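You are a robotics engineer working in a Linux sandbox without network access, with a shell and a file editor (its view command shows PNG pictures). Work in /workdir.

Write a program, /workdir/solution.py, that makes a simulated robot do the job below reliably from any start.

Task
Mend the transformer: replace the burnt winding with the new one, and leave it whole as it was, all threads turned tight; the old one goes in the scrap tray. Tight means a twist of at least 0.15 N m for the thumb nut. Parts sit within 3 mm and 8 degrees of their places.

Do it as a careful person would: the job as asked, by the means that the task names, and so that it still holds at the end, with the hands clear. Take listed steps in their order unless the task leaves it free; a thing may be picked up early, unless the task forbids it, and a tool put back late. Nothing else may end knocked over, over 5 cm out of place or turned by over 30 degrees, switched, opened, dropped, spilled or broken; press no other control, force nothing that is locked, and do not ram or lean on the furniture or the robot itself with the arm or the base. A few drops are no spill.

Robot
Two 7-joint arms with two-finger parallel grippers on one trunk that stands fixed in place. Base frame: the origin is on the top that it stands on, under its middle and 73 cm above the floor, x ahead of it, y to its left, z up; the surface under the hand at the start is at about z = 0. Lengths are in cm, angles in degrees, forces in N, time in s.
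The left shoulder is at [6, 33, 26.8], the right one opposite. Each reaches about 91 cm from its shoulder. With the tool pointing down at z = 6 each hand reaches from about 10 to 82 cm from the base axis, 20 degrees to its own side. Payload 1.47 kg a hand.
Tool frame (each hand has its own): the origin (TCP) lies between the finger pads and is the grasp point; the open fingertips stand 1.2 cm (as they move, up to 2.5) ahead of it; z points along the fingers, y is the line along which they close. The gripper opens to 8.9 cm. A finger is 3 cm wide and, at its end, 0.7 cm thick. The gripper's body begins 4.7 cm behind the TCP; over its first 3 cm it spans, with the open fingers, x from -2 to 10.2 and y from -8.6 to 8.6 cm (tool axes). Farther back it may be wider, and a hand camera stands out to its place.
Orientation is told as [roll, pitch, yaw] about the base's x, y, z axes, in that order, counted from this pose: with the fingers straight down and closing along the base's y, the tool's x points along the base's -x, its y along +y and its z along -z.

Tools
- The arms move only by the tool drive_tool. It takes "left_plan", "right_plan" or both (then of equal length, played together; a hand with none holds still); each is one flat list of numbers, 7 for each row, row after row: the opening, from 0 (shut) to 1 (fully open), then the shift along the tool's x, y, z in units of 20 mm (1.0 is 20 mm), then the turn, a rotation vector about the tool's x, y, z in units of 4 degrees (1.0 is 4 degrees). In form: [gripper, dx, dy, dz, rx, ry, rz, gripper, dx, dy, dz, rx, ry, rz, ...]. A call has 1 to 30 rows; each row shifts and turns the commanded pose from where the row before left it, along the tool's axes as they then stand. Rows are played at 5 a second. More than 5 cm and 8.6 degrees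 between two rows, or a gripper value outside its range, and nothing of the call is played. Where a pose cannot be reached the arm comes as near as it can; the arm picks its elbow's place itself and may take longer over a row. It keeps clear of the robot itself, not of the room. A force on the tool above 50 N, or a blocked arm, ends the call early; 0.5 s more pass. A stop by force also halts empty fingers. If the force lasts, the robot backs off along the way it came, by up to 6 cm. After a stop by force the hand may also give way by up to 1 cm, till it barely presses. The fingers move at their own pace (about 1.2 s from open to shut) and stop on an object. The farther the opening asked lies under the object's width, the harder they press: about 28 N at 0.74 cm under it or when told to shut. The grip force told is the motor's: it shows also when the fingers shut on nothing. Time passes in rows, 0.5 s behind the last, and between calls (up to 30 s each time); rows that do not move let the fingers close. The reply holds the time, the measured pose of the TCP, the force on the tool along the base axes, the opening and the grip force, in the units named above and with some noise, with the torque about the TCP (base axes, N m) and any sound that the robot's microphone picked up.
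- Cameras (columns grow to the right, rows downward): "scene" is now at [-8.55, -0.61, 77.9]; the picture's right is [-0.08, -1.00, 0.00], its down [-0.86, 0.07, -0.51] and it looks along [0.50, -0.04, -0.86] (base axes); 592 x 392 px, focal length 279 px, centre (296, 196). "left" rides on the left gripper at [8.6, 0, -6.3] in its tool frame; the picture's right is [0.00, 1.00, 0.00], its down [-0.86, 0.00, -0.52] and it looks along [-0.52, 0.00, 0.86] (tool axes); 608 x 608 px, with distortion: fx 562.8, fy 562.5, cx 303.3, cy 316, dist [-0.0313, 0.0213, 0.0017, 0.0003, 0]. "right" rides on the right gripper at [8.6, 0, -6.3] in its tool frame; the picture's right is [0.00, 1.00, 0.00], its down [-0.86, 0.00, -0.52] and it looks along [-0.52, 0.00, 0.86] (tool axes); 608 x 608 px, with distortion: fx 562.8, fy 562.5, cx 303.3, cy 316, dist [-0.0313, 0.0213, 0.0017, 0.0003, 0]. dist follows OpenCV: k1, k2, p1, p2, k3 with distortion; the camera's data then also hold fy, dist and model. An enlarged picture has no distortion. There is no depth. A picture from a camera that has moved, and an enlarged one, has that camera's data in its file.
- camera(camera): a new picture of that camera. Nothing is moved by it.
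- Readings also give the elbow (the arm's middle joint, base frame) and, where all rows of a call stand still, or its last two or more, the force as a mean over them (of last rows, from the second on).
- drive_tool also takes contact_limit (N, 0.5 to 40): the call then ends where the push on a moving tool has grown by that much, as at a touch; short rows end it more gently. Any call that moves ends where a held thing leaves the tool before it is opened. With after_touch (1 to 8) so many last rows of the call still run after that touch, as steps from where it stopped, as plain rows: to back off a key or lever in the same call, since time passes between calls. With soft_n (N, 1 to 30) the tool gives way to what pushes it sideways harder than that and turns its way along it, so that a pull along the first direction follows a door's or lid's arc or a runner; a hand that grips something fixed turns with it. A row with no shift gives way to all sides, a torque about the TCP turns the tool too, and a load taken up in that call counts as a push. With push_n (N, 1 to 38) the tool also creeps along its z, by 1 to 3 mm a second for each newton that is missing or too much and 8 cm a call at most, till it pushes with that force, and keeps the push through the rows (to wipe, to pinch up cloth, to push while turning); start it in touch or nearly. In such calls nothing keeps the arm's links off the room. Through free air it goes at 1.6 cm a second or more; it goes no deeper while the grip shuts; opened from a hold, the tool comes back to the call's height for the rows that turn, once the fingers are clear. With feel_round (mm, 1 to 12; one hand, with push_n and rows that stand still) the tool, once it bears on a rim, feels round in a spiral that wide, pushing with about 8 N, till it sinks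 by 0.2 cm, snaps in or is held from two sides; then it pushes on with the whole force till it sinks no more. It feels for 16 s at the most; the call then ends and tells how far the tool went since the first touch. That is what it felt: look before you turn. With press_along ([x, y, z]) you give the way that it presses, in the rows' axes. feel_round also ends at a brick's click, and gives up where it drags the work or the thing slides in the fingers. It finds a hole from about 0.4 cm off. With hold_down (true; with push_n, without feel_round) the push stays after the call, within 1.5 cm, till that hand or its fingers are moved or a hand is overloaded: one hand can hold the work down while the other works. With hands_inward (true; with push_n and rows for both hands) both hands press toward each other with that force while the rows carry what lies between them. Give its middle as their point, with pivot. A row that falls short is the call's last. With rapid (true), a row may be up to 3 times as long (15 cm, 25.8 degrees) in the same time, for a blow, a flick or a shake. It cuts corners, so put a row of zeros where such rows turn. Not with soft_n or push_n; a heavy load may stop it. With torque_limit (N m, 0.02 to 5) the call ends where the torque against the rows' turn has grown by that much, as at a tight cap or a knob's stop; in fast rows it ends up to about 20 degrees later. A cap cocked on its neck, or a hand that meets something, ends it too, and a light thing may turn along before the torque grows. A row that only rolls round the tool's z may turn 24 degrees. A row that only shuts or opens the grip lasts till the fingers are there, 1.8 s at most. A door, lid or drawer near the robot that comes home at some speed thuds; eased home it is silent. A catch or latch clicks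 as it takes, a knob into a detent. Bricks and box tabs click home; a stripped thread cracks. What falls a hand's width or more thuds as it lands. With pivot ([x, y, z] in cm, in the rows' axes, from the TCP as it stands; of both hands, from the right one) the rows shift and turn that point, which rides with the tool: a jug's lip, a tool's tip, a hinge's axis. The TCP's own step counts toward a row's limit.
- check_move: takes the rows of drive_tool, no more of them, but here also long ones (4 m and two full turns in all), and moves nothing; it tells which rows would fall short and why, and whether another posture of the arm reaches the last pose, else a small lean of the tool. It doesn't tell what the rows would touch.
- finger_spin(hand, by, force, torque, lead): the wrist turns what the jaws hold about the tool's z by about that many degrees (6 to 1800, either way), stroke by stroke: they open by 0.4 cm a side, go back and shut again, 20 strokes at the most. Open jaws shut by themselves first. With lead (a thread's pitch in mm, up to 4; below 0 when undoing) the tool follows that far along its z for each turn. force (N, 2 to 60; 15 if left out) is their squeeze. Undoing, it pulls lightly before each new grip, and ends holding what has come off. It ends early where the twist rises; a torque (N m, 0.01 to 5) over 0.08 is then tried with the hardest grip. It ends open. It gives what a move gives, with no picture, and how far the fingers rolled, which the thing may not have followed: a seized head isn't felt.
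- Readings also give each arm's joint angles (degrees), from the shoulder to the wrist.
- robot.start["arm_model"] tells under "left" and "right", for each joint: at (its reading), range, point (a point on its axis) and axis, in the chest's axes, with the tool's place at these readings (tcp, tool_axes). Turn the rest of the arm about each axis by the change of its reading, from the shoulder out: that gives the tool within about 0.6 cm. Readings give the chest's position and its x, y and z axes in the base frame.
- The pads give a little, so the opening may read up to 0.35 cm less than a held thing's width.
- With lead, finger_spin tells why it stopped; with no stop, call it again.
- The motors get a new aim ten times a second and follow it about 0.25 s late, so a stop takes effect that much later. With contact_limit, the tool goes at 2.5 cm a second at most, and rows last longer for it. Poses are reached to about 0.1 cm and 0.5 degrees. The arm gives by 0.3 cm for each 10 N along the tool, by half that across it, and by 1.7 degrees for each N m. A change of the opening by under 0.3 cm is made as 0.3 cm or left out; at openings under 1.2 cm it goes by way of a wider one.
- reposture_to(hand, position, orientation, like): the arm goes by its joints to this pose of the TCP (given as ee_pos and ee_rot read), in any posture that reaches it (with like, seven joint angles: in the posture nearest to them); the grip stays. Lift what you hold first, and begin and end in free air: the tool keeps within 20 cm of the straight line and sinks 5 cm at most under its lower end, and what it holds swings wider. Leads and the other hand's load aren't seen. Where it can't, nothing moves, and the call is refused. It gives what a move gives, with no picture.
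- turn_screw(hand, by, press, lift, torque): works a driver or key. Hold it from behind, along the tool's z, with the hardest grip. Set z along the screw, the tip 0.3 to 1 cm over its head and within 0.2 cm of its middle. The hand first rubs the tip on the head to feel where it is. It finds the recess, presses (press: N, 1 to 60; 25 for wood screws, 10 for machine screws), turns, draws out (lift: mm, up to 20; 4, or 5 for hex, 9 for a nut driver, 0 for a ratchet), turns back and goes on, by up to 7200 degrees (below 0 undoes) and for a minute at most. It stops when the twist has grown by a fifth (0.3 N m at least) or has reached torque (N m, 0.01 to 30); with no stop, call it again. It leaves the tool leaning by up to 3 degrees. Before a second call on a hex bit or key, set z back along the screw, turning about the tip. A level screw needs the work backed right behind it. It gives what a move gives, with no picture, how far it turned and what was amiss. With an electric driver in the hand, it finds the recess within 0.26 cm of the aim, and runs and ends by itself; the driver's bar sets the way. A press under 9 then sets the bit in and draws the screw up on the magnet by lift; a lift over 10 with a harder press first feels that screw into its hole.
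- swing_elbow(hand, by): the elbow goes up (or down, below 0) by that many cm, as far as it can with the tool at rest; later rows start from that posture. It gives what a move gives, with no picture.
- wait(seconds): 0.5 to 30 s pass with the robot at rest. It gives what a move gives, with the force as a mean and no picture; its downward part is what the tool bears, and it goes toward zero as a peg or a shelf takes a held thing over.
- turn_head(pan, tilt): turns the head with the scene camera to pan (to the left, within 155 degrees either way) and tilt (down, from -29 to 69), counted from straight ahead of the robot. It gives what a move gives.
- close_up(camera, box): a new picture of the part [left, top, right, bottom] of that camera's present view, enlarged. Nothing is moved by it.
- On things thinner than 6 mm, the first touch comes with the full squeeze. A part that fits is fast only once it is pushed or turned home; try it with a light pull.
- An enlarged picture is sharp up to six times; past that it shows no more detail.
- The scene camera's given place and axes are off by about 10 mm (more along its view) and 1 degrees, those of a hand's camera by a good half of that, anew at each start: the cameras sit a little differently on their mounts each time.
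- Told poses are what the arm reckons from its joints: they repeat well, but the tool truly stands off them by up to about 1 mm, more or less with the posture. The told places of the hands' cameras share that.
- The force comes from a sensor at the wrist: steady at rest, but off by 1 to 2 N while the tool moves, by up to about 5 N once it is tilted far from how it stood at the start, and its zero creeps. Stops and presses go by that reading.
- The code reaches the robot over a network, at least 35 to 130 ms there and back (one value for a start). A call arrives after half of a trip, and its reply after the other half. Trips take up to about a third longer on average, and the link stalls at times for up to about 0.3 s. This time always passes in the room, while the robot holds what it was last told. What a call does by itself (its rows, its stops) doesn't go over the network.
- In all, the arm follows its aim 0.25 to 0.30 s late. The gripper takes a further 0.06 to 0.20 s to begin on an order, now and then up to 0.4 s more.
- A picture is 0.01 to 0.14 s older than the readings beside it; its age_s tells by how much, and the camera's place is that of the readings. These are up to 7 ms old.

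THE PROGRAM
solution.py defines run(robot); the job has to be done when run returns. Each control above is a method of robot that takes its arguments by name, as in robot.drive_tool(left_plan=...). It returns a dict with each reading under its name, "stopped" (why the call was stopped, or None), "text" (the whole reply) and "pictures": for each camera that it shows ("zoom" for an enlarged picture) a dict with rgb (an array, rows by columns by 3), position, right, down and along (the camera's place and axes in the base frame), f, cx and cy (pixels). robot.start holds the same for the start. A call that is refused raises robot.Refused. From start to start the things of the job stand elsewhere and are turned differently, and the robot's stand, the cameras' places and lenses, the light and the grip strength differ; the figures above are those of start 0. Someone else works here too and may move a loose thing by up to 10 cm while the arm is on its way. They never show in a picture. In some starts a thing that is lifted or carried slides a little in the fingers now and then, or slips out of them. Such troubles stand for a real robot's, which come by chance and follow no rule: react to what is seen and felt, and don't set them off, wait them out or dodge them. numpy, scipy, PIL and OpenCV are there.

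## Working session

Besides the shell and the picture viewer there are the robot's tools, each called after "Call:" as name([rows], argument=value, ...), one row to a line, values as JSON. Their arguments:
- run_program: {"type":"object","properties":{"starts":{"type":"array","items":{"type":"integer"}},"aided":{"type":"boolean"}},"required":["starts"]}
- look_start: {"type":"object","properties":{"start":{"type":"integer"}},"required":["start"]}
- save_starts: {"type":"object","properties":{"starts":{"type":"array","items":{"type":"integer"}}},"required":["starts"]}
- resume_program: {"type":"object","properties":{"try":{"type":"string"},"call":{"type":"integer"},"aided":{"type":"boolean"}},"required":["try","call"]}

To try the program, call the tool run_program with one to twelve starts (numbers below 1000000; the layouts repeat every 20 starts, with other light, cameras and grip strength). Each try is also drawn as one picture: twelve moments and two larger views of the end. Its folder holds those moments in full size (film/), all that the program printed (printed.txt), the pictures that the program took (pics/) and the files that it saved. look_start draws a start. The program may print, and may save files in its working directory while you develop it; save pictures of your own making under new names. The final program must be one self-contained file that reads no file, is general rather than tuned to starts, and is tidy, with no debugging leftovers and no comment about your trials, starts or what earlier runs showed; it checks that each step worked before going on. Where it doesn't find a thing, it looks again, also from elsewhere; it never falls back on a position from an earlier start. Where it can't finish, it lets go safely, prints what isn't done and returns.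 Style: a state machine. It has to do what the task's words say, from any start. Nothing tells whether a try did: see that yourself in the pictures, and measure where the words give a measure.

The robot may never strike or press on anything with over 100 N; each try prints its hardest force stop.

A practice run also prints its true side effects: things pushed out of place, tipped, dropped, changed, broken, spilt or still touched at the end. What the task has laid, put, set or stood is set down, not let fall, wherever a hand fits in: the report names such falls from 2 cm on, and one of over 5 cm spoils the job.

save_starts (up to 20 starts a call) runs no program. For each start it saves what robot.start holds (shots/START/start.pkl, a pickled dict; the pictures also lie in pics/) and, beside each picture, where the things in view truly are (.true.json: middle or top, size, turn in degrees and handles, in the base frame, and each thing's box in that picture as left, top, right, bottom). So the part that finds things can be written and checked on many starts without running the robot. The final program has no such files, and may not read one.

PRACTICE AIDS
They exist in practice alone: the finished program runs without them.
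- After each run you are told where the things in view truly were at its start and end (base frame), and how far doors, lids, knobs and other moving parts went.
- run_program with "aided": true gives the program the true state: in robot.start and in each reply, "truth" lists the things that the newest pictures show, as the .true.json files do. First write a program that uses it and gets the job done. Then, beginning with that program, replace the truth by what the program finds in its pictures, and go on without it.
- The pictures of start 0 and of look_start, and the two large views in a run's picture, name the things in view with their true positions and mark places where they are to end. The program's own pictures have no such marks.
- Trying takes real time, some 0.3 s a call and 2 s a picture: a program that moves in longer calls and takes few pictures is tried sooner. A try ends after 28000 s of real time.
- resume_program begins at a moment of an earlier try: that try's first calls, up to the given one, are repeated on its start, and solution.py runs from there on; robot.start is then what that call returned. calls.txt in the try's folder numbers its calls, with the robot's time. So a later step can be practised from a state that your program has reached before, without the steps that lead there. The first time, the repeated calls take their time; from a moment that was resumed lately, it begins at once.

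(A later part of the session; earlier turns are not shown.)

```bash
cd /workdir; sed -n 290,560p dev/src/g_job.py
```

```text
        start = raised(hand.pose, -0.12)
        sweep = last_wrist - hand.wrist_at(start)
        with suppress(NoWay):
            hand.play([raised(turned(start, -angle, axis), -PITCH * angle / 360)
                       for angle in np.linspace(0, sweep, 2 + int(abs(sweep) / 8))], free=False)
        if self.comes_off():
            raise Setback(f"the {nut.name} did not take the thread")
        nut.thread -= PITCH * (hand.wrist_at(hand.pose) - hand.wrist_at(start)) / 360

    def tighten(self, nut, wrist):
        """Turn the nut with a hard grip; tells whether the twist rose to well over what counts as tight."""
        self.take_new_hold(nut, wrist)
        tight = "torque asked" in self.spin(60, TIGHT)
        nut.thread = max(0.0, nut.thread - (0 if tight else PITCH * 60 / 360))
        return tight

    def screw_down(self):
        worker, nut = self.worker, self.thing
        low, high = self.wrist_span(nut)
        worker.approach(nut, [self.onto_nut(nut, low)])
        for _ in range(round(2 * 360 * THREAD / PITCH / (high - low))):
            worker.shut_on(nut)
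            running = self.stroke(nut, high - low, torque_limit=0.06) and nut.thread > 0
            nut.thread = max(nut.thread, 0.0)
            if not running and all(self.tighten(nut, low) for _ in range(2)):
                nut.thread, nut.tight = 0.0, True
                worker.withdraw()
                return State.CHOOSE
            self.take_new_hold(nut, low)
        raise Setback(f"the {nut.name} does not get tight")

    # taking and placing

    def urge(self, part):
        """How much it matters that the part is put down upright."""
        return 20 if part is self.scene.burnt else QUARTER_TURN

    def ease_out(self, part, goal):
        """Draw the gripped part out of its place; one that is caught there is let go again."""
        worker, hand = self.worker, self.hand
        start = hand.aim
        free = hand.play(hand.straight(start, goal, 0.4), contact_limit=7)
        worker.check_hold()
        if not free:
            hand.line(start, stride=0.5, contact_limit=6)
            worker.release("lost")
            worker.failed_grasps.append(start)
            if part.kind is NUT and gap(part.pose, self.scene.seat(part)) < 0.6:
                part.place = "frame"
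            raise Setback(f"the {part.name} is caught")

    def pick(self):
        worker, hand, part = self.worker, self.hand, self.thing
        seated = part.place == "frame"
        if seated:
            part.pose = self.scene.seat(part)
        elif not part.stands:
            self.go_home()
        worker.approach(part, plain_grasps(part) if seated else all_grasps(part),
                        lambda grasp: work_left(part, grasp, self.urge(part)))
        worker.shut_on(part)
        worker.take(part, held_pose(part, worker.grasp.pose))
        if seated:
            self.ease_out(part, raised(hand.aim, part.kind.rim + 0.5))
        elif not part.stands:
            backward = (slant(hand.aim) > 35) != self.retries % 2
            self.ease_out(part, backed(hand.aim, 5.0) if backward else raised(hand.aim, 4.0))
        worker.withdraw()
        return State.CHOOSE

    def tray_places(self):
        return [(2 * math.hypot(x, y), self.scene.tray.pose @ shift(x, y, TRAY.shape[0].high))
                for x in (-1.5, 0, 1.5) for y in (-3, 0, 3)]

    def bench_places(self, part, wanted_room, best_radius):
        """(cost, pose) on the free bench near the frame, best ahead of the robot and within easy reach."""
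        scene, cells = self.scene, self.scene.cells[::2, ::2].reshape(-1, 3)
        taken = cKDTree(scene.obstacles(part)[:, :2])
        radii = np.linalg.norm(cells[:, :2] - self.hand.shoulder[:2], axis=1)
        awkward = np.max([best_radius - radii, radii - FARTHEST_REACH, 2 * wanted_room - cells[:, 0]], 0, initial=0)
        tried = sum(np.linalg.norm(cells - stop, axis=1) < 7 for stop in part.stops)
        costs = np.linalg.norm(cells - scene.frame.pose[:3, 3], axis=1) + 3 * awkward + 20 * tried
        places = []
        for yaw in (0, 90) if part.kind.period else (0,):
            pose = turn(z=heading(scene.frame.pose) + yaw)
            outline = along_outline(part.shape[0].outline, 2.0)[0] @ pose[:2, :2].T
            room = taken.query(cells[:, None, :2] + outline)[0].min(1)
            totals = costs + 8 * np.maximum(wanted_room - room, 0) + yaw / 30
            places += [(totals[k], shift(*cells[k]) @ pose) for k in np.flatnonzero(room > 2)]
        return sorted(places, key=lambda place: place[0])

    def set_down_options(self, part):
        """A part that will need turning up goes where the hand can then take it from the side."""
        kind, width, scrap = part.kind, self.worker.grasp.width, part is self.scene.burnt
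        near = self.tray_places() if scrap else self.bench_places(part, 5.0, 26)[:80]
        roomy = near if scrap else self.bench_places(part, 10.0, 44)[:600:5]
        for cost, tool, roll in placements(kind, self.worker.in_hand, width, self.urge(part)):
            plain = not kind.off_upright(roll) and slant(tool) < 25
            follow = righting_grasps(kind, roll) if kind.off_upright(roll) and not scrap and self.retries < 2 else []
            spins = [turn(z=spin) for spin in range(0, 360, plain * kind.period or 15)]
            for (distance, place), spin in product(near if plain else roomy, spins):
                option = Option(cost + distance, place @ spin @ tool, width)
                if not follow:
                    yield option
                for grasp in follow:
                    then = replace(grasp, pose=place @ spin @ grasp.pose)
                    if abs(self.hand.wrist_at(then.pose)) < 50:
                        yield replace(option, cost=option.cost + grasp.cost, then=then)

    def set_down(self):
        scene, worker, part = self.scene, self.worker, self.worker.held
        scrap = part is scene.burnt
        hover = STUD_TOP + 1.0 if scrap else LOOSE_TOP + 1.0
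        goal = worker.best_of(self.set_down_options(part), part, lambda pose: raised(pose, hover)).pose
        planned = worker.in_hand
        worker.travel(raised(goal, hover))
        view = worker.look()
        seen = worker.check_grip(view)
        if not alike(planned, worker.in_hand, 1.0, 10):
            return State.CHOOSE
        goal = goal @ planned @ inv(worker.in_hand)
        if scrap:
            before = scene.tray.pose
            worker.sight(scene.tray, view)
            goal = shift(*(scene.tray.pose - before)[:2, 3]) @ goal
        worker.nudge(raised(goal, hover))
        if worker.touch_down(goal, 3) > 0.8 and seen and self.retries < 3:
            under = scene.cells_under(Body(part.shape, goal @ worker.in_hand).corners(), 1.0)
            scene.heights[under] = 0.0 if scrap else LOOSE_TOP
            raise Setback(f"the {part.name} does not reach the bench")
        worker.release("tray" if scrap else "loose")
        part.pose = settled(part.kind, part.pose)
        part.stops.append(part.middle)
        self.scrapped |= scrap
        if not scrap and not (seen and part.stands):
            part.place = "lost"
        worker.withdraw()
        if self.hand.flipped:
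            self.go_home()
        return State.CHOOSE

    def line_up(self, part, goal):
        """Bring the held part just over its seat by eye; gives the tool's pose for the part at home."""
        scene, worker = self.scene, self.worker
        spin = turn(z=heading(inv(scene.seat(part)) @ goal @ worker.in_hand))
        hover, low = self.hand.aim[2, 3] - goal[2, 3], part.kind.rim + 0.7
        for _ in range(6):
            view = worker.look()
            worker.sight(scene.frame, view)
            worker.trusts_grip = worker.check_grip(view)
            if not worker.holds_squarely():
                raise Setback(f"the {part.name} does not sit well in the fingers")
            before, goal = goal, scene.seat(part) @ spin @ inv(worker.in_hand)
            worker.nudge(raised(goal, hover))
            if gap(before, goal) < 0.3:
                if hover < low + 0.8:
                    break
                worker.creep(raised(goal, hover := low))
        return goal

    def insert(self):
        scene, worker, hand, part = self.scene, self.worker, self.hand, self.worker.held
        seat = scene.seat(part)
        hover = worker.safe_height(seat[:3, 3]) - seat[2, 3]
        options = [Option(0.0, seat @ turn(z=spin) @ inv(worker.in_hand), part.kind.width)
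                   for spin in range(0, 360, part.kind.period or 15)]
        first, last = self.wrist_span(part) if part.kind is NUT else (0, 0)
        for option in options if part.kind is NUT else ():
            option.cost = abs(hand.wrist_at(option.pose) - first - 5)
        goal = worker.best_of(options, part, lambda pose: raised(pose, hover)).pose
        worker.travel(raised(goal, hover))
        goal = self.line_up(part, goal)
        worker.trusts_grip = self.retries % 2 == 0
        if worker.touch_down(goal, 5) > 0.25:
            hand.play([hand.aim] * 2, push_n=8, feel_round=4)
            worker.check_hold()
        if not -0.45 < hand.pose[2, 3] - goal[2, 3] <= 0.25:
            raise Setback(f"the {part.name} does not come to rest on its seat")
        if part.kind is NUT:
            self.start_thread(part, last)
        worker.release("frame")
        worker.withdraw()
        if part.kind is not NUT and not worker.sight(part, worker.look()):
            part.place = "lost"
        return State.CHOOSE

    # ending

    def inspect(self):
        """Look the finished work over: the scrap in the tray, and the nuts down on the bar."""
        scene, worker = self.scene, self.worker
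        for view in islice(worker.look_round(scene.tray.pose[:3, 3]), 1):
            worker.sight(scene.tray, view)
            worker.sight(scene.burnt, view)
        if not scene.in_tray(scene.burnt):
            scene.burnt.place = "lost"
            raise Setback("the burnt winding is not in the tray")
        views = list(worker.look_round(scene.frame.pose[:3, 3]))
        scene.frame.pose, merit = scene.examine(scene.frame, scene.frame.pose, views)
        if merit < SEEN:
            scene.frame.place = "lost"
            raise Setback("the transformer is not where it was")
        for nut in scene.parts[-2:]:
            nut.pose, merit = fit(NUT.shape, scene.seat(nut), views, scene.bodies(nut), (0.1, 0.1, 1, 1, 1, 1))
            height = nut.pose[2, 3] - scene.seat(nut)[2, 3]
            if merit > SEEN and height > 0.35:
                self.thing, nut.tight, nut.thread = nut, False, min(height, THREAD)
                return State.UNSCREW
        self.inspected = True
        return State.FINISH

    def recover(self):
        """Let go of what is stuck, get clear, and where there was no way, look for one."""
        scene, worker, hand, thing = self.scene, self.worker, self.hand, self.thing
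        if not worker.held and hand.opening == 0:
            hand.grip(min(FULL_OPENING, max(hand.width, 2.0) + FINGER_PLAY))
        try:
            if worker.held and scene.over_frame(hand.aim[:3, 3], 0.0):
                hand.rise(0.25, rest=1, free=False)
                self.ease_out(worker.held, raised(hand.aim, 2.5))
            worker.withdraw()
        except NoWay as trouble:
            self.trouble = trouble
        if thing is scene.burnt and thing.place == "loose" and scene.in_tray(thing):
            thing.place, self.scrapped = "tray", True
        elif isinstance(self.trouble, NoWay) and self.stowed:
            self.go_home()
            if thing in scene.parts and thing.place == "loose":
                scene.lose(thing)
            elif scene.calibrated:
                list(worker.look_round(scene.frame.pose[:3, 3]))
        return State.CHOOSE

    def give_up(self):
        """Put down what is held: in a good place if there is one, else gently where it is."""
        worker, hand = self.worker, self.hand
        try:
            if worker.held:
                self.set_down()
        finally:
            if worker.held:
                hand.rise(-hand.aim[2, 3], stride=0.5, contact_limit=3)
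                worker.release("lost")
        return State.FINISH

    def finish(self):
        scene = self.scene
        if not self.inspected:
            undone = ["the burnt winding is not in the tray"] * (scene.burnt.place != "tray")
            undone += [f"the {part.name} is not on the frame" for part in scene.parts[1:] if part.place != "frame"]
            undone += [f"the {nut.name} is not known to be tight" for nut in scene.parts[-2:] if not nut.tight]
            print("Not done:", "; ".join(undone) or "the work could not be looked over")
            self.hand.grip(min(FULL_OPENING, self.hand.width + FINGER_PLAY))
            self.worker.withdraw()
            self.hand.draw_in()
        return State.DONE


def run(robot):
    Job(robot).run()
```

```bash
cd /workdir; cat dev/src/e_scene.py
```

```text
# ---------------------------------------------------------------- what is known of the bench

TALLEST = 28.0
GLIMPSED, SEEN, FOUND, WELL_SEEN = 0.45, 0.53, 0.6, 0.73
ON_BENCH = (1.0, 1.0, 0.08, 0.3, 0.3, 5.0)
ON_SEAT = (0.1, 0.1, 0.03, 0.3, 0.3, 1.0)
ANYHOW = (1.0, 1.0, 1.0, 15.0, 15.0, 15.0)


@dataclass(eq=False)
class Thing:
    name: str
    kind: Kind
    place: str                  # "frame", "loose", "tray", "hand" or "lost"
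    seat: tuple = None          # where it belongs on the frame
    pose: np.ndarray = None     # where it is, or was last seen
    thread: float = 0.0         # how far a nut stands above its seat
    tight: bool = False
    stops: list = field(default_factory=list)       # where it has been put down

    @property
    def shape(self):
        return self.kind.shape

    @property
    def body(self):
        return Body(self.shape, self.pose)

    @property
    def middle(self):
        return carry(self.pose, self.kind.middle)

    @property
    def stands(self):
        """Whether it is upright on the bench."""
        return lean(self.pose) < 3 and self.pose[2, 3] < 0.3


def swung(pose, angles):
    return [turned(pose, angle, pose[:3, 3]) for angle in angles]


def attitudes(kind, anyhow):
    """Poses over the origin in which the kind rests on the bench or, if anyhow, all poses about the origin."""
    step = 6 if kind is BAR else 10 if kind.size[0] > 8 else 18
    yaws = range(0, max(180, int(kind.period)), step)
    top = 180 if kind.two_sided else 360
    if not anyhow:
        return [kind.resting(roll, yaw) for roll in kind.rests if roll % 360 < top
                for yaw in (yaws if kind.period or roll % 180 else (0,))]
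    pitches = sorted(range(-54, 55, max(9, step)), key=abs) if kind.period else (0,)
    rolls = range(0, top, {BAR: 45, CORE: 30}.get(kind, 18))
    return [kind.about_middle(*angles) for angles in product(rolls, pitches, yaws)]


def settled(kind, pose):
    """The pose in its plainest form, made exact if it is close to one of rest on the bench."""
    middle = carry(pose, kind.middle)
    if kind.two_sided and pose[2, 2] < 0:
        pose = kind.flipped(pose)
    if not kind.period:
        pose = squared(pose, np.cross(UP, pose[:3, 2]))
    for roll in kind.rests:
        exact = shift(*middle[:2]) @ kind.resting(roll, heading(pose))
        if np.abs(Body(kind.shape, exact).corners() - Body(kind.shape, pose).corners()).max() < 0.33:
            return exact
    return pose


class Scene:
    """The things of the job, and for every other spot of the bench how high something may stand there."""

    def __init__(self):
        self.mount, self.calibrated = Mount(), False
        self.frame, self.tray = Thing("transformer", FRAME, "lost"), Thing("scrap tray", TRAY, "lost")
        self.burnt = Thing("burnt winding", BURNT_WINDING, "frame", (LEG, 0, 3.4))
        self.new = Thing("new winding", NEW_WINDING, "lost", (LEG, 0, 3.4))
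        self.parts = [self.burnt, self.new,
                      Thing("collar", COLLAR, "frame", (LEG, 0, 5.9)),
                      Thing("upper core", CORE, "frame", (0, 0, 5.0)),
                      Thing("clamp bar", BAR, "frame", (0, 0, 8.6)),
                      Thing("first thumb nut", NUT, "frame", (STUD, 0, 9.6)),
                      Thing("second thumb nut", NUT, "frame", (-STUD, 0, 9.6))]
        self.cells = np.mgrid[-25:75.0, -75:55.0, :1].transpose(1, 2, 3, 0)[:, :, 0]
        self.heights = np.full(self.cells.shape[:2], TALLEST)
        self.mirages = []       # poses at which a close look did not show what was expected

    def seat(self, part):
        return self.frame.pose @ shift(*part.seat) @ shift(z=part.thread)

    def assembly(self, without=None):
        """The shape of the frame with the parts that are on it."""
        return FRAME.shape + [prism.moved(np.add(part.seat, (0, 0, part.thread)), 0.5) for part in self.parts
                              if part.place == "frame" and part is not without for prism in part.shape]

    def bodies(self, without=None):
        bodies = [thing.body for thing in (self.tray, *self.parts)
                  if thing.place in ("loose", "tray", "hand") and thing is not without]
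        if self.frame.place == "loose" and self.frame is not without:
            bodies.append(Body(self.assembly(without), self.frame.pose))
        return bodies

    def shape_of(self, thing):
        return self.assembly() if thing is self.frame else thing.shape

    def over_frame(self, points, margin):
        local = carry(inv(self.frame.pose), points)
        return (np.abs(local[..., :2]) < np.add((8.5, 5.5), margin)).all(-1)

    def on_seat(self, part):
        """Whether the part's pose is that of its seat, within 3 mm and 6 degrees."""
        offset = inv(self.seat(part)) @ part.pose
        twist = wrap(heading(offset), part.kind.period) if part.kind.period else 0.0
        return np.abs(offset[:3, 3]).max() < 0.3 and max(lean(offset), abs(twist)) < 6

    def in_tray(self, part):
        local = carry(inv(self.tray.pose), part.middle)
        return bool((np.abs(local) < (*(TRAY.size / 2 - 0.5), 3.3)).all())

    # the map of heights

    def carve(self, view):
        """Nothing stands where the camera looks through to the bare bench."""
        bare = cv2.erode(cv2.medianBlur(view.mask("bench"), 5), np.ones((5, 5)))
        for height in np.arange(0.0, TALLEST, 1.5):
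            pixels = view.project(self.cells + height * UP)
            free = view.within(pixels) & (sample(bare, pixels) > 0.5)
            self.heights[free] = np.minimum(self.heights[free], height)

    def cover(self, points, eye):
        """How deep the lines of sight to the points run under what may stand in their way."""
        rays = (eye - points) / (eye[2] - points[:, 2:])
        depths = np.zeros(len(points))
        for rise in np.arange(0.0, TALLEST, 2.0):
            x, y, z = (points + rise * rays - self.cells[0, 0]).T
            depths = np.maximum(depths, ndimage.map_coordinates(self.heights, (x, y), order=0) - z)
        return depths

    def cells_under(self, points, margin):
        """Which cells lie within margin of the outline round the points."""
        outline = cv2.convexHull(points[:, :2].astype(np.float32))[:, 0].astype(float)
        return Prism(outline, -99, 99).distance(self.cells.reshape(-1, 3)).reshape(self.heights.shape) < margin

    def off_the_walls(self, point):
        """The nearest point over which the hand can turn: a wall may stand wherever the bench is seen to end."""
        behind = [(-30, -70, 0), (-30, 70, 0)]
        inner = self.cells[self.cells_under(np.vstack([self.cells[self.heights == 0], behind]), -16.0)]
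        return inner[np.linalg.norm(inner - point, axis=1).argmin()]

    def explain(self, thing):
        """The bench under a thing that was found holds nothing else."""
        self.heights[self.cells_under(thing.body.corners(), 1.5)] = 0

    def obstacles(self, without=None):
        """Points on all that the gripper has to keep off."""
        cross = ndimage.generate_binary_structure(2, 1)
        heights = ndimage.maximum_filter(self.heights, footprint=cross)
        beside = ndimage.minimum_filter(heights, footprint=cross)
        tops = (self.cells + heights[..., None] * UP)[heights > 0]
        sides = [self.cells[(beside < height) & (height < heights)] + height * UP
                 for height in np.arange(1.0, TALLEST, 2.0)]
        return np.vstack([tops, *sides, *(body.skin(0.6) for body in self.bodies(without))])

    # finding things

    def lose(self, thing):
        """The thing is to be sought anew, with some doubt about the place where it seemed to be."""
        thing.place = "lost"
        self.mirages.append(thing.pose)

    def confirm(self, thing, views, reach=0.8):
        """Look for the thing close to where it should be, and put its pose right."""
        start = level(thing.pose) if thing in (self.frame, self.tray) else thing.pose
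        guesses = swung(start, (0, -5, 5) if thing.kind.period else (0,))
        pose, merit = find_near(self.shape_of(thing), guesses, reach, views, self.bodies(thing), ON_BENCH)
        if merit > SEEN:
            thing.pose = pose
        return merit > SEEN

    def intrudes(self, thing, pose, depth):
        """Whether at that pose the thing would be that deep in the bench or in another thing."""
        skin = Body(thing.shape, pose).skin(0.7)
        return skin[:, 2].min() < -depth or any(np.mean(other.distance(skin) < 0.1 - depth / 2) > 0.08
                                                for other in self.bodies(thing))

    def examine(self, thing, pose, views):
        """The pose close by that suits the views best, and its rating."""
        kind, shape, others = thing.kind, self.shape_of(thing), self.bodies(thing)
        if not self.calibrated:
            return fit(shape, pose, views, others, (1, 1, 1, 1, 1, 5))
        if not thing.seat or len(views) < 2:
            pose, merit = fit(shape, pose, views, others, ON_BENCH)
            return pose, merit * (0.8 if len(views) < 2 else 1.0)
        pose, _ = fit(shape, pose, views, others, ANYHOW, shift(*carry(pose, kind.middle)))
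        starts = [pose, kind.flipped(pose)] if kind is NUT else [pose]
        if kind is BAR:
            starts += matches(shape, [pose @ shift(x) for x in (0, -3, 3)], 2.0, views, others)[:1]
        pose, merit = max((fit(shape, start, views, others, ANYHOW, shift(*carry(start, kind.middle)))
                           for start in starts), key=lambda pair: evidence(Body(shape, pair[0]), views, others))
        return settled(kind, pose), 0.0 if self.intrudes(thing, pose, 0.4) else merit

    def spots(self, thing, masks):
        """The points at which the views agree best on a patch of the thing's colour."""
        kind = thing.kind
        near_bare = ndimage.minimum_filter(self.heights, 5 + int(kind.size[1])) == 0
        floor = self.cells[near_bare] if self.calibrated else self.cells.reshape(-1, 3)
        points = floor + kind.middle[2] * UP
        if thing.seat and thing.pose is not None:
            over = floor[self.over_frame(floor, 3.0)]
            points = np.vstack([floor + 0.8 * UP, floor + 2.0 * UP, *(over + z * UP for z in range(3, 12))])
        votes, voters = np.zeros(len(points)), np.full(len(points), 2.0)
        for view, mask in masks.items():
            size = np.sort(kind.size) * view.scale(view.at_height(view.size / 2, 2.0))
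            shown = view.shows(points, [])
            doubt = 0.0 if thing.pose is None else self.cover(points[shown], view.camera[:3, 3]) / 3
            votes[shown] += sample(patches(mask, *size), view.project(points[shown])) / (1 + doubt)
            voters += shown
        votes /= voters
        spots = []
        while len(spots) < 8 and votes.max() > 0.003:
            spots.append(points[votes.argmax()])
            votes[np.linalg.norm(points - spots[-1], axis=1) < 2 + kind.size[0] / 4] = 0
        return spots

    def poses_at(self, thing, spot, masks, anyhow):
        """(pose, rating) for the ways in which the thing may lie at the spot."""
        kind = thing.kind
        views = [view for view in masks if view.shows(spot[None], [])[0]]
        views = sorted(views, key=lambda view: np.abs(view.project(spot) - view.size / 2).max())
        views = views[:4 if self.calibrated else 1]
        if len(views) < 1 + anyhow:
            return []
        guesses = [shift(*spot[:2 + anyhow]) @ pose for pose in attitudes(kind, anyhow)]
        poses = matches(self.shape_of(thing), guesses, 0.25 * kind.size.max() + 1.2, views,
                        rise=1.8 * anyhow, masks=masks if thing.seat else None)
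        poses = (pose for pose in poses[:150] if not self.intrudes(thing, pose, 0.9))
        return [self.examine(thing, pose, views) for pose in islice(poses, 8 if anyhow else 2)]

    def candidates(self, thing, views):
        """(pose, rating) wherever the views seem to show the thing, the likeliest first."""
        masks = {view: view.unexplained(thing.shape[0].colour, self.bodies(thing)) for view in views}
        spots, found = self.spots(thing, masks), []
        trials = [(spot, False) for spot in spots if spot[2] < 4]
        if thing.seat and thing.pose is not None:
            found.append(self.examine(thing, raised(self.seat(thing), THREAD * (thing.kind is NUT)), views))
            trials += [(spot, True) for spot in spots[:5]]
        for spot, anyhow in trials:
            if self.calibrated and any(merit > WELL_SEEN for _, merit in found):
                break
            found += self.poses_at(thing, spot, masks, anyhow)
        return sorted((pair for pair in found if pair[1] > GLIMPSED), key=lambda pair: -pair[1])

    def calibrate(self, views):
        """Work out the camera's mount and the frame's pose from views all round the frame."""
        frame = Body(self.assembly(), level(self.frame.pose))
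        marks = np.array([[x, y, z] for x in (-7, 7) for y, z in ((-4, 2), (4, 2), (0, 10))], float)
        sightings = []
        for view in views:
            pose, merit = find_near(frame.shape, swung(frame.pose, (0, -4, 4)), 4.0, [view], [], (1, 1, 1, 2, 2, 3))
            if merit > SEEN:
                sightings.append((view, view.project(carry(pose, marks))))
        if len(sightings) < 5:
            raise Setback("the transformer is not seen from enough sides")
        start = frame.pose

        def misfit(values):
            self.mount.pose, frame.pose = motion(values[:6]), start @ shift(*values[6:8]) @ turn(z=values[8])
            return np.concatenate([values[:6], *((view.project(carry(frame.pose, marks)) - pixels).ravel()
                                                 for view, pixels in sightings)])

        misfit(least_squares(misfit, np.zeros(9), loss="soft_l1").x)
        views = [view for view, _ in sightings]
        for spreads in ((3, 2), (1.5, 1.2, 1.0, 1.0)):
            adjust([Trace(frame, view, []) for view in views],
                   [(self.mount, [0.5] * 6, self.mount.pose), (frame, (1, 1, 0, 0, 0, 2), frame.pose),
                    *((view.slack, [0.05] * 6, view.slack.pose) for view in views)], spreads)
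        if rating(frame, views, []) < 0.65:
            raise Setback("the views of the transformer do not agree")
        self.frame.pose, self.frame.place, self.calibrated = frame.pose, "loose", True
```

```bash
cd /workdir; cat dev/src/b_shapes.py
```

```text
# ---------------------------------------------------------------- shapes

ARM_LENGTH = 40.0


def disc(radius, x=0.0, y=0.0, corners=32, phase=0.0):
    angles = np.radians(phase + 360 * np.arange(corners) / corners)
    return np.c_[x + radius * np.cos(angles), y + radius * np.sin(angles)]


def oblong(length, width, x=0.0, y=0.0, radius=0.0):
    corners = np.array([[1, 1], [-1, 1], [-1, -1], [1, -1]]) * [length / 2 - radius, width / 2 - radius]
    if not radius:
        return corners + [x, y]
    return np.vstack([disc(radius, x + cx, y + cy, 16, 90 * k)[:5] for k, (cx, cy) in enumerate(corners)])


def along_outline(outline, spacing):
    """Evenly spaced points on an outline, with its direction there."""
    sides = np.roll(outline, -1, 0) - outline
    lengths = np.linalg.norm(sides, axis=1)
    ends = np.cumsum(lengths)
    count = max(16, round(ends[-1] / spacing))
    places = (np.arange(count) + 0.5) * ends[-1] / count
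    side = np.searchsorted(ends, places)
    directions = sides[side] / lengths[side, None]
    return outline[side] + directions * (places - ends[side] + lengths[side])[:, None], directions


def bounding_lines(outline):
    sides = np.roll(outline, -1, 0) - outline
    normals = np.c_[sides[:, 1], -sides[:, 0]] / np.linalg.norm(sides, axis=1)[:, None]
    return normals, np.sum(normals * outline, 1)


def passage(normals, offsets, origin, rays):
    """Where each ray enters and leaves a convex region, in shares of its length."""
    rates = rays @ normals.T
    rates[np.abs(rates) < 1e-9] = 1e-9
    shares = (offsets - normals @ origin) / rates
    return np.where(rates < 0, shares, -np.inf).max(1), np.where(rates > 0, shares, np.inf).min(1)


class Prism:
    """A convex outline drawn up from low to high, less its holes; marks are lines on its ends."""

    def __init__(self, outline, low, high, colour=None, holes=(), marks=(), weight=1.0):
        self.outline, self.low, self.high = outline, low, high
        self.colour, self.holes, self.marks, self.weight = colour, holes, marks, weight
        self.walls = bounding_lines(outline)
        self.hole_walls = [bounding_lines(hole) for hole in holes]
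        rims = [along_outline(line, 0.2) for line in (outline, *holes, *marks)]
        self.rim = np.vstack([np.c_[p, np.full(len(p), z)] for p, _ in rims for z in (high, low)])
        self.rim_direction = np.vstack([np.c_[d, np.zeros(len(d))] for _, d in rims for _ in (0, 1)])
        self.corners = np.vstack([np.c_[outline, np.full(len(outline), z)] for z in (low, high)])

    def edges(self, eye):
        """Points and directions of the rims and of the upright edges that show from eye."""
        normals, offsets = self.walls
        facing = normals @ eye[:2] > offsets
        shown = facing != np.roll(facing, 1) if len(facing) > 6 else facing | np.roll(facing, 1)
        heights = np.arange(self.low + 0.1, self.high, 0.2)
        upright = np.array([[*corner, z] for corner in self.outline[shown] for z in heights]).reshape(-1, 3)
        return (np.vstack([self.rim, upright]),
                np.vstack([self.rim_direction, np.tile([0, 0, 1], (len(upright), 1))]))

    def skin(self, spacing):
        """Points spread over the outside."""
        ring, _ = along_outline(self.outline, spacing)
        ring = np.vstack([ring, self.outline]) if len(self.outline) <= 6 else ring
        heights = np.linspace(self.low, self.high, 2 + int((self.high - self.low) / spacing))
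        low, high = self.outline.min(0), self.outline.max(0)
        grid = np.mgrid[low[0] + spacing / 2:high[0]:spacing, low[1] + spacing / 2:high[1]:spacing]
        ends = np.c_[grid.reshape(2, -1).T, np.full(grid[0].size, (self.low + self.high) / 2)]
        ends = ends[self.distance(ends) < 0, :2]
        return np.vstack([np.c_[ring, np.full(len(ring), z)] for z in heights]
                         + [np.c_[ends, np.full(len(ends), z)] for z in (self.low, self.high)])

    def hit(self, eye, rays, margin):
        """The share of each ray at which it meets the prism (grown by margin), or infinity."""
        slab = np.array([[1.0], [-1.0]]), np.array([self.high, -self.low]) + margin
        enter, leave = passage(*slab, eye[2:], rays[:, 2:])
        side_in, side_out = passage(self.walls[0], self.walls[1] + margin, eye[:2], rays[:, :2])
        enter, leave = np.maximum(enter, side_in), np.minimum(leave, side_out)
        for normals, offsets in self.hole_walls:
            hole_in, hole_out = passage(normals, offsets - margin, eye[:2], rays[:, :2])
            enter = np.where((hole_in <= enter) & (enter < hole_out), hole_out, enter)
        return np.where((enter < leave) & (leave > 0), enter, np.inf)

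    def distance(self, points):
        """How far the points are outside; below zero within."""
        side = (points[:, :2] @ self.walls[0].T - self.walls[1]).max(1)
        for normals, offsets in self.hole_walls:
            side = np.maximum(side, (offsets - points[:, :2] @ normals.T).min(1))
        return np.maximum(side, np.maximum(points[:, 2] - self.high, self.low - points[:, 2]))

    def moved(self, offset, weight):
        outline, *lines = (line + offset[:2] for line in (self.outline, *self.holes, *self.marks))
        return Prism(outline, self.low + offset[2], self.high + offset[2], self.colour,
                     lines[:len(self.holes)], lines[len(self.holes):], self.weight * weight)


@dataclass(eq=False)
class Body:
    shape: list
    pose: np.ndarray

    def distance(self, points):
        local = carry(inv(self.pose), points)
        return np.min([prism.distance(local) for prism in self.shape], 0)

    def skin(self, spacing):
        return carry(self.pose, np.vstack([prism.skin(spacing) for prism in self.shape]))

    def corners(self):
        return carry(self.pose, np.vstack([prism.corners for prism in self.shape]))

    def lowest(self):
        return float(self.corners()[:, 2].min())


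@lru_cache(64)
def finger_shape(opening):
    """Both fingers in the tool's frame."""
    tip = fingertip(opening)
    return [Prism(oblong(3.0, thickness, 0, side * (opening + thickness) / 2), -5.0, tip - back)
            for side in (1, -1) for thickness, back in ((0.72, 0.0), (1.3, 1.4), (2.8, 4.2))]


@lru_cache(64)
def gripper_shape(opening):
    """Fingers, links, camera and body, each with the room that it passes through on its way in."""
    return [*(Prism(prism.outline, -ARM_LENGTH, prism.high) for prism in finger_shape(opening)),
            Prism(oblong(4.0, max(11.0, opening + 8.4)), -ARM_LENGTH, -4.7),
            Prism(oblong(8.2, 4.4, 6.1), -ARM_LENGTH, -4.7),
            Prism(disc(4.2, corners=8), -ARM_LENGTH, -7.7)]


@lru_cache(64)
def gripper_corners(opening):
    """The gripper's corners, each with the height that it should keep above the bench."""
    corners = np.vstack([prism.corners for prism in gripper_shape(opening)])
    return corners, np.where(corners[:, 2] > -4.0, 0.08, 0.9)


def headroom(pose, opening):
    """How much lower the gripper might go over the bare bench."""
    corners, margins = gripper_corners(opening)
    return pose[2, 3] + float((corners @ pose[2, :3] - margins).min())


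# ---------------------------------------------------------------- the things of the job

@dataclass
class Pinch:
    """A way to take a thing: the point between the fingers and the line along which they close."""
    middle: tuple
    across: tuple
    width: float
    depth: float            # how far past the middle the fingertips may go


@dataclass(eq=False)
class Kind:
    """A sort of thing, with its origin under its middle. The first prism is the one that tells it."""
    shape: list
    period: float = 0.0     # the turn after which it looks the same, 0 if round
    two_sided: bool = False
    pinches: list = ()      # the first is the one for work on the frame
    rim: float = 0.0        # how far above its seat it meets what it goes onto
    rests: dict = field(default_factory=lambda: {0: 0})     # turns about its x at which it lies, with their play

    @property
    def width(self):
        return self.pinches[0].width

    @cached_property
    def middle(self):
        return Body(self.shape[:1], np.eye(4)).corners().mean(0)

    @cached_property
    def size(self):
        return np.ptp(self.shape[0].outline, axis=0)

    def about_middle(self, roll, pitch=0.0, yaw=0.0):
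        return turn(roll, pitch, yaw) @ shift(*-self.middle)

    def off_upright(self, roll):
        """How many degrees it is from standing when turned over by roll."""
        return abs(wrap(roll, 180 if self.two_sided else 360))

    def flipped(self, pose):
        return pose @ shift(*self.middle) @ self.about_middle(180)

    def resting(self, roll, yaw=0.0):
        """The pose in which it touches the bench when turned over by roll, its middle on the z axis."""
        pose = self.about_middle(roll, 0.0, yaw)
        return raised(pose, -Body(self.shape, pose).lowest())

    @cached_property
    def landings(self):
        """(roll at rest, degrees left to settle, pose) for each way to stand it on the bench."""
        return [(roll, abs(off), self.resting(roll + off))
                for roll, play in self.rests.items() for off in sorted({0, play, -play, play / 2, -play / 2})]


def round_pinches(height, width, depth, length):
    """Across a round thing at that height or, last of all, by its two ends."""
    return [*(Pinch((0, 0, height), turn(z=angle)[:3, 0], width, depth) for angle in range(0, 180, 15)),
            Pinch((0, 0, length / 2), UP, length, depth)]


def winding_kind(colour):
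    return Kind([Prism(disc(2.6), 0.9, 2.5, colour, [disc(1.03)], [disc(2.2)]),
                 Prism(disc(1.03), 0.0, 3.4, "brown", [disc(0.8)], weight=0.6)],
                two_sided=True, pinches=round_pinches(1.7, 5.2, 0.8, 3.4), rim=1.55,
                rests={0: 12, 180: 12, 90: 6, -90: 6})


STUD, LEG, STUD_TOP = 6.0, 2.2, 10.6
PITCH, THREAD = 0.1, 0.6
ALONG, ACROSS, UP = np.eye(3)
FRAME = Kind([Prism(oblong(15.0, 6.8), 1.55, 2.0, "brown"),
              Prism(oblong(16.95, 10.85), 0.0, 1.55, weight=0.3),
              Prism(oblong(6.15, 1.75), 2.0, 3.4, "grey", weight=0.3),
              Prism(disc(1.4, -LEG), 3.75, 6.45, "brown", [disc(1.03, -LEG)]),
              Prism(disc(1.03, -LEG), 3.4, 6.8, "brown", [disc(0.78, -LEG)]),
              *[Prism(disc(0.7, x), 3.4, 4.95, "grey", weight=0.5) for x in (LEG, -LEG)],
              *[Prism(disc(0.555, x, corners=6, phase=30), 2.0, 8.6) for x in (STUD, -STUD)],
              *[Prism(disc(0.3, x), 8.6, STUD_TOP - 0.05) for x in (STUD, -STUD)]], period=360)
TRAY = Kind([Prism(oblong(9.6, 12.6, radius=0.8), 0.0, 0.4, "red", weight=0.0),
             Prism(oblong(10.0, 13.0, radius=1.0), 0.0, 2.5, "red", [oblong(9.4, 12.4, radius=0.7)])], period=180)
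NUT = Kind([Prism(disc(1.272), 0.4, 1.4, "brass", [disc(0.305)]),
            Prism(disc(0.7), 0.0, 0.4, "brass", [disc(0.39)])],
           pinches=round_pinches(0.9, 2.55, 0.6, 1.4), rim=1.0, rests={0: 20, 90: 12, -90: 12, 180: 20})
BAR = Kind([Prism(oblong(14.4, 2.0), 0.0, 1.0, "silver", [disc(0.385, STUD), disc(0.385, -STUD)])],
           period=180, two_sided=True, rim=2.0, rests={0: 52, 180: 52, 90: 0, -90: 0},
           pinches=[Pinch((x, 0, 0.5), across, width, 0.35)
                    for across, width in ((ACROSS, 2.0), (UP, 1.0)) for x in (0, -3, 3, -6, 6)])
CORE = Kind([Prism(oblong(6.15, 1.76), 2.22, 3.55, "grey"),
             *[Prism(disc(0.69, x), 0.0, 2.22, "grey") for x in (LEG, -LEG)]],
            period=180, rim=1.8, rests={0: 5, 90: 20, -90: 20, 180: 20},
            pinches=[*(Pinch((x, 0, 2.9), ACROSS, 1.8, 0.6) for x in (0, -LEG, LEG)),
                     Pinch((0, 0, 2.9), ALONG, 6.15, 0.6),
                     *(Pinch((x, 0, 1.78), UP, 3.55, 0.6) for x in (-LEG, LEG))])
COLLAR = Kind([Prism(disc(2.405), 0.0, 0.8, "red", [disc(1.16)])],
              two_sided=True, pinches=round_pinches(0.4, 4.8, 0.25, 0.8), rim=0.9,
              rests={0: 45, 180: 45, 90: 0, -90: 0})
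BURNT_WINDING, NEW_WINDING = winding_kind("sooty"), winding_kind("cream")
```

```bash
cd /workdir; cat dev/spy.py dev/hooks.py dev/dropper.py dev/resume.py dev/pl.py dev/ev.sh
```

```text
# ---- dev only: logs every call and stores pictures with the truth
import pickle, time
_log = open('log.txt', 'w')
def log(*a): print(*a, file=_log, flush=True)
class Spy:
    def __init__(s, robot):
        s.robot, s.start, s.Refused = robot, robot.start, robot.Refused
        s.n = 0; s.k = 0; s.tag = ''; s.truth = robot.start.get('truth'); s.last = robot.start
    def __getattr__(s, name):
        f = getattr(s.robot, name)
        def call(**kw):
            s.n += 1
            try: r = f(**kw)
            except s.Refused as e:
                log(s.n, name, 'REFUSED', e); raise
            h = 'left' if 'left_plan' in kw or 'left' in (kw.get('hand'), kw.get('camera')) else 'right'
            keys = ('clock', 'left_', 'right_', 'chest', 'head pan', 'right joints', 'left joints', 'taken')
            ex = ' | '.join(l for l in r['text'].split('\n') if not l.startswith(keys))
            opts = {k: (len(v) // 7 if k.endswith('plan') else v) for k, v in kw.items()}
            if h + '_ee_pos' in r:
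                s.last = r
                st = f"t={r['clock']} p={r[h+'_ee_pos']} r={r[h+'_ee_rot']} F={r[h+'_wrist_force']} M={r[h+'_moment']} w={r[h+'_grip_width']} g={r[h+'_grip_force']} J={[round(j) for j in r[h+'_joint angles']]}".replace(', ', ',')
            else: st = ''
            if name in ('camera', 'close_up'):
                s.k += 1; s.truth = r.get('truth')
                pic = list(r['pictures'].values())[0]
                q = s.last
                pose = shift(*q[h+'_ee_pos']) @ turn(*q[h+'_ee_rot']) @ turn(y=180)
                pickle.dump(dict(pic=pic, pose=pose, width=q[h+'_grip_width'], truth=s.truth, tag=s.tag, call=s.n), open(f'v{s.k:03d}_{s.tag}.pkl', 'wb'))
                log(s.n, name, f'v{s.k:03d}_{s.tag}')
            else: log(s.n, name.replace('drive_tool', 'D'), str(opts).replace("'", '').replace('_plan', ''), st, ex[:400])
            return r
        return call
# ---- dev only: logs states and fits beside the truth
TRUE={'transformer':'transformer frame','scrap tray':'scrap tray','burnt winding':'burnt winding','new winding':'new winding','collar':'red insulating collar','upper core':'upper ferrite core','clamp bar':'clamp bar','first thumb nut':'thumb nut','second thumb nut':'thumb nut'}
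def _f(a): return '['+','.join('%.2f'%v for v in a)+']'
def _cmp(name,kind,pose):
    c=Body(kind.shape,np.eye(4)).corners(); mid=carry(pose,(c.min(0)+c.max(0))/2)
    out=f"{name} mid={_f(mid)} yaw={heading(pose):.1f} lean={lean(pose):.1f}"
    T=[t for t in (_spy.truth or []) if t['name']==TRUE[name]]
    if T:
        t=min(T,key=lambda t:np.linalg.norm(mid-t['centre'])); out+=f" TRUE {t['centre']} yaw={t['yaw']} tilt={t['tilt']} err={_f(mid-t['centre'])}"
    return out
_fit=fit; _merits=[]
def fit(*a,**k):
    r=_fit(*a,**k); _merits.append(round(r[1],2)); return r
def _wrap(cls,name,after):
    f=getattr(cls,name)
    def g(self,*a,**k):
        _merits.clear(); t0=time.process_time(); r=f(self,*a,**k); after(self,r,time.process_time()-t0,*a); return r
    setattr(cls,name,g)
_wrap(Scene,'confirm',lambda s,r,t,thing,*a: log('   # confirm',r,_merits,_cmp(thing.name,thing.kind,thing.pose)))
_wrap(Scene,'candidates',lambda s,r,t,thing,*a: log('   # candidates',thing.name,'%.1fs'%t,sorted(_merits)[::-1][:6],[_cmp(thing.name,thing.kind,p) for p,_ in r[:1]]))
_wrap(Scene,'calibrate',lambda s,r,t,*a: log('   # mount',_f(step_of(s.mount.pose)),_merits,_cmp('transformer',FRAME,s.frame.pose)))
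_wrap(Worker,'sight',lambda s,r,t,thing,*a: thing.place=='frame' and log('   # seated',_merits,_cmp(thing.name,thing.kind,thing.pose)))
_wrap(Worker,'check_grip',lambda s,r,t,*a: log('   # grip',r,_merits,'in_hand',_f(s.in_hand[:3,3]),'tilt',_f(np.degrees(np.arcsin(s.in_hand[:2,2]))),_cmp(s.held.name,s.held.kind,s.held.pose)))
_wrap(Worker,'touch_down',lambda s,r,t,*a: log('   # touch %s above %.2f'%(s.held.name,r)))
_wrap(Worker,'best_of',lambda s,r,t,o,part,*a: log('   # best %.1fs'%t,_f(r.pose[:3,3]),_f(tool_angles(r.pose)),'w %.2f play %.1f cost %.0f wrist %.0f room %.2f'%(r.width,r.play,r.cost,s.hand.wrist_at(r.pose),room_at(r,s.scene.obstacles(part)))))
_wrap(Job,'wrist_span',lambda s,r,t,*a: log('   # span',r))
def _state(name):
    f=getattr(Job,name)
    def g(self):
        _spy.tag=name; log(f"== {name} {self.thing.name if self.thing else ''} call={_spy.n} real={time.time()-_t0:.0f}")
        if name not in ('choose',):
            try: pickle.dump(dict(things=[(t.name,t.place,t.pose,t.thread,t.tight) for t in (self.scene.frame,self.scene.tray,*self.scene.parts)],mount=(self.scene.mount.pose,self.scene.mount.bench),heights=self.scene.heights.astype(np.float16),in_hand=self.worker.in_hand,aim=self.hand.aim,opening=self.hand.opening),open(f's{_spy.n:04d}_{name}.pkl','wb'))
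            except Exception as e: log(e)
        try: return f(self)
        except Setback as e: log('!! setback',e); raise
    setattr(Job,name,g)
for _s in State:
    if _s not in (State.DONE,State.CHOOSE): _state(_s.name.lower())
_t0=time.time()
def run(robot):
    global _spy
    import resource
    _spy=Spy(robot); job=Job(_spy); job.run(); log('end real %.0f cpu %.0f mem %d'%(time.time()-_t0,time.process_time(),resource.getrusage(0).ru_maxrss/1e3))
# ---- dev only: lets held parts fall at random moments of a carry
import random
DROP=dict(rows=(6,24),chance=0.55,most=1,total=5,names=None)
_drops=Counter(); _count=[None]; _rng=random.Random()
_take=Worker.take
def take(self,part,*a):
    _take(self,part,*a); _count[0]=None
    key=(part.name,self.scene.burnt.place=='tray')
    if _drops[key]<DROP['most'] and sum(_drops.values())<DROP['total'] and _rng.random()<DROP['chance'] and (not DROP['names'] or part.name in DROP['names']):
        _count[0]=[_rng.randint(*DROP['rows']),self,key]
Worker.take=take
_getattr=Spy.__getattr__
def _ga(s,name):
    f=_getattr(s,name)
    if name!='drive_tool': return f
    def call(**kw):
        c=_count[0]
        if not c or not c[1].held or 'right_plan' not in kw or kw['right_plan'][0]>0 or 'push_n' in kw: return f(**kw)
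        rows=np.array(kw['right_plan']).reshape(-1,7)
        if c[0]>=len(rows): c[0]-=len(rows); return f(**kw)
        k=c[0]; _count[0]=None; _drops[c[2]]+=1
        rows=rows[:k+3]; rows[k:,0]=min(1,(c[1].hand.width+1.0)/8.9)
        log('@@ drop',c[2])
        f(**{**kw,'right_plan':rows.ravel().tolist()})
        f(right_plan=[rows[-1,0],0,0,0,0,0,0]*2)
        r=dict(f(right_plan=[0.0]*7)); r['stopped']='the held thing left the tool'; r['text']+='\nthe commanded pose is now the measured one'
        return r
    return call
Spy.__getattr__=_ga
# ---- dev only: go on from the saved state (among RESUME) whose hand pose is the present one
def run(robot):
    global _spy
    import resource
    _spy=Spy(robot); job=Job(_spy); S=job.scene
    st=min((pickle.load(open('/workdir/runs/'+f,'rb')) for f in RESUME),key=lambda st:gap(st['aim'],job.hand.pose))
    S.mount.pose,S.mount.bench=st['mount']; S.heights=st['heights'].astype(float); S.calibrated=True
    job.hand.aim,job.hand.opening=st['aim'],st['opening']; job.stowed=True
    for t,(n,place,pose,thread,tight) in zip((S.frame,S.tray,*S.parts),st['things']):
        t.place,t.pose,t.thread,t.tight=place,pose,thread,tight
        if place=='hand':
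            t.pose=st['aim']@st['in_hand']; job.worker.held=t; job.worker.in_hand=st['in_hand']
            job.worker.grasp=Option(0,st['aim'],min((p.width for p in t.kind.pinches),key=lambda w:abs(w-job.hand.width)))
    job.scrapped=S.burnt.place=='tray'
    Job.stow=lambda self:State.CHOOSE
    job.run(); log('end real %.0f cpu %.0f mem %d'%(time.time()-_t0,time.process_time(),resource.getrusage(0).ru_maxrss/1e3))
# dev: offline planner set-up from a state file
import sys,glob,pickle,os,time
exec(''.join(open(f).read() for f in sorted(glob.glob('/workdir/dev/src/*.py'))))
np.set_printoptions(precision=2,suppress=True,linewidth=160)
class Fake:
    class Refused(Exception): pass
    start={'right_ee_pos':[26,-16,36],'right_ee_rot':[0,0,-90],'right_grip_width':8.9}
    def check_move(s,**k): return {'text':'every row is in reach'}
def job_for(f):
    st=pickle.load(open(f,'rb')); J=Job(Fake()); S=J.scene
    S.mount.pose,S.mount.bench=st['mount']; S.heights=st['heights'].astype(float); S.calibrated=True
    J.hand.aim,J.hand.opening=st['aim'],st['opening']
    for t,(n,place,pose,thread,tight) in zip((S.frame,S.tray,*S.parts),st['things']):
        t.place,t.pose,t.thread,t.tight=place,pose,thread,tight
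        if place=='hand': t.pose=st['aim']@st['in_hand']; J.worker.held=t; J.worker.in_hand=st['in_hand']; J.worker.grasp=Option(0,st['aim'],t.kind.width)
    return J
#!/bin/bash
# ev.sh RUNDIR BEFORE AFTER [N]: log lines round the first N setbacks
grep -v 'check_move' $1/log.txt | grep -B${2:-6} -A${3:-6} -m${4:-1} '^!!' | sed -E 's/ J=\[[^]]*\]//; s/ M=\[[^]]*\]//' | cut -c1-${5:-330}
```

```bash
cd /workdir; awk '$1>=408 && $1<=440 || /^==/ && 0' runs/037_start80/log.txt | sed -E 's/ M=\[[^]]*\]//' | cut -c1-420 | head -50; grep -n '^==\|^!!\|# best' runs/037_start80/log.txt | sed -n '/call=408/,$p' | head -30
```

```text
408 D {right: 2} t=710.9 p=[27.21,-25.73,9.75] r=[0.6,-17.6,-103.0] F=[0.6,0.3,0.3] w=6.47 g=0.2 J=[3,-32,30,166,3,54,-51] 
409 check_move {right: 12}  every row is in reach
410 D {right: 10} t=714.2 p=[15.56,-15.74,7.77] r=[0.3,0.0,-113.8] F=[0.7,0.6,-0.2] w=6.47 g=0.0 J=[45,-50,25,180,25,49,-21] 
411 camera v057_pick
412 D {right: 2} t=715.5 p=[15.44,-16.04,7.72] r=[0.3,0.0,-113.8] F=[0.7,0.4,-0.1] w=6.47 g=0.1 J=[46,-51,25,181,25,50,-21] 
413 D {right: 10, contact_limit: 6} t=716.3 p=[15.43,-16.04,7.72] r=[0.3,0.0,-113.8] F=[0.7,0.5,0.0] w=6.47 g=0.0 J=[46,-51,25,181,25,50,-21] right hand out of reach, approached as far as the arm can: row 1 (row 1: the arm would meet the robot's body; short by 0.4 cm and 0.0 degrees)
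414 D {right: 2} t=717.4 p=[15.41,-16.02,8.21] r=[0.3,0.1,-113.8] F=[0.7,0.4,-0.1] w=6.47 g=0.0 J=[45,-52,25,180,25,52,-21] 
415 D {right: 8} t=719.6 p=[15.59,-16.06,36.97] r=[0.1,0.0,-113.8] F=[0.7,0.4,-0.1] w=6.47 g=0.1 J=[37,-56,11,134,9,101,-21] 
416 D {right: 1} t=720.4 p=[15.61,-16.08,37.0] r=[0.1,0.0,-113.8] F=[0.5,0.2,-0.1] w=6.47 g=0.2 J=[37,-56,11,134,9,101,-21] 
417 reposture_to {hand: right, position: [26.0, -16.0, 36.0], orientation: [0.0, 12.000000000000004, -90.0], like: [40.36453657309736, 0.0, 0.0, 95.0, 0.0, 90.0, -49.635463426902675]} t=721.9 p=[25.98,-15.97,36.01] r=[0.1,12.1,-90.1] F=[0.4,0.2,0.2] w=6.47 g=0.0 J=[32,-48,0,136,10,86,-59] 
418 check_move {right: 21}  every row is in reach
419 D {right: 21} t=727.3 p=[14.26,-12.24,34.38] r=[0.0,8.2,7.1] F=[0.7,0.3,0.3] w=8.87 g=0.0 J=[67,-46,-4,135,4,96,-123] 
420 camera v058_search
421 check_move {right: 19}  every row is in reach
422 D {right: 19} t=732.0 p=[16.41,-8.96,34.41] r=[-0.2,7.9,-72.7] F=[0.6,0.2,-0.2] w=8.87 g=0.0 J=[42,-49,11,137,15,87,-58] 
423 camera v059_search
424 check_move {right: 21}  every row is in reach
425 D {right: 21} t=737.1 p=[20.07,-10.93,34.42] r=[-0.1,8.1,-162.8] F=[0.3,0.3,-0.1] w=8.87 g=0.1 J=[12,-58,28,137,22,90,13] 
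426 camera v060_search
427 check_move {right: 19}  every row is in reach
428 D {right: 19} t=741.8 p=[18.58,-14.45,34.44] r=[-0.2,8.2,117.1] F=[0.7,0.3,0.2] w=8.87 g=0.1 J=[-15,-71,35,132,27,108,72] 
429 camera v061_search
430 check_move {right: 23}  every row is in reach
431 D {right: 21} t=751.1 p=[15.31,-15.99,7.68] r=[0.1,0.0,-153.5] F=[0.5,0.2,0.3] w=6.47 g=0.0 J=[46,-50,24,181,24,50,20] 
432 camera v062_pick
433 D {right: 2} t=752.5 p=[15.44,-15.98,7.78] r=[0.1,0.0,-153.5] F=[0.6,0.1,0.1] w=6.47 g=0.2 J=[46,-50,24,181,24,50,19] 
434 D {right: 10, contact_limit: 6} t=753.5 p=[15.43,-16.01,7.45] r=[0.1,0.0,-153.5] F=[0.4,0.0,0.2] w=6.47 g=0.1 J=[46,-50,24,181,24,49,19] right hand out of reach, approached as far as the arm can: row 2 (row 2: the arm would meet the robot's body; short by 0.5 cm and 0.0 degrees)
435 D {right: 2} t=754.5 p=[15.41,-16.04,7.97] r=[0.1,0.0,-153.5] F=[0.6,0.3,0.0] w=6.47 g=0.0 J=[46,-51,24,181,24,51,19] 
436 D {right: 8} t=756.7 p=[15.47,-16.19,36.99] r=[0.1,0.1,-153.6] F=[0.5,0.2,0.1] w=6.47 g=0.1 J=[38,-56,11,134,9,101,19] 
437 D {right: 1} t=757.5 p=[15.44,-16.14,37.01] r=[0.1,0.0,-153.5] F=[0.5,0.2,-0.1] w=6.47 g=0.1 J=[38,-56,11,134,9,101,19] 
438 reposture_to {hand: right, position: [26.0, -16.0, 36.0], orientation: [0.0, 12.000000000000004, -90.0], like: [40.36453657309736, 0.0, 0.0, 95.0, 0.0, 90.0, -49.635463426902675]} t=759.9 p=[26.02,-16.04,35.95] r=[-0.2,12.1,-89.9] F=[0.6,0.7,0.0] w=6.47 g=0.1 J=[32,-48,-1,136,10,86,-59] 
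439 check_move {right: 21}  every row is in reach
440 D {right: 21} t=765.2 p=[14.28,-12.13,34.4] r=[-0.1,7.9,6.9] F=[0.9,0.2,0.3] w=8.87 g=0.1 J=[67,-46,-3,135,4,96,-122] 
515:== pick new winding call=408 real=458
517:   # best 0.2s [15.55,-15.73,3.13] [-113.78,-0.00,0.00] w 5.20 play 1.3 cost 19 wrist -5 room 2.00
523:!! setback the arm fell short
524:== recover new winding call=413 real=462
529:== search new winding call=417 real=463
544:== pick new winding call=429 real=479
546:   # best 0.2s [15.35,-15.99,3.13] [-153.41,-0.00,0.00] w 5.20 play 1.3 cost 19 wrist 35 room 2.00
552:!! setback the arm fell short
553:== recover new winding call=434 real=484
558:== search new winding call=438 real=486
573:== pick new winding call=450 real=500
575:   # best 0.2s [15.36,-16.01,3.13] [149.86,-0.00,0.00] w 5.20 play 1.3 cost 19 wrist 91 room 2.00
581:!! setback the arm fell short
582:== recover new winding call=455 real=504
587:== search new winding call=459 real=507
602:== pick new winding call=471 real=520
604:   # best 0.2s [15.34,-16.01,3.13] [176.88,-0.00,0.00] w 5.20 play 1.3 cost 19 wrist 64 room 2.00
610:!! setback the arm fell short
611:== recover new winding call=476 real=524
616:== search new winding call=480 real=527
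631:== pick new winding call=492 real=538
633:   # best 0.2s [15.36,-16.02,3.13] [127.73,-0.00,0.00] w 5.20 play 1.3 cost 19 wrist 113 room 2.00
639:!! setback the arm fell short
640:== recover new winding call=497 real=542
645:== search new winding call=501 real=544
716:== pick new winding call=564 real=594
718:   # best 0.2s [15.35,-16.01,3.13] [-91.59,-0.00,0.00] w 5.20 play 1.3 cost 19 wrist -27 room 2.00
724:!! setback the arm fell short
725:== recover new winding call=569 real=598
730:== search new winding call=573 real=599
```

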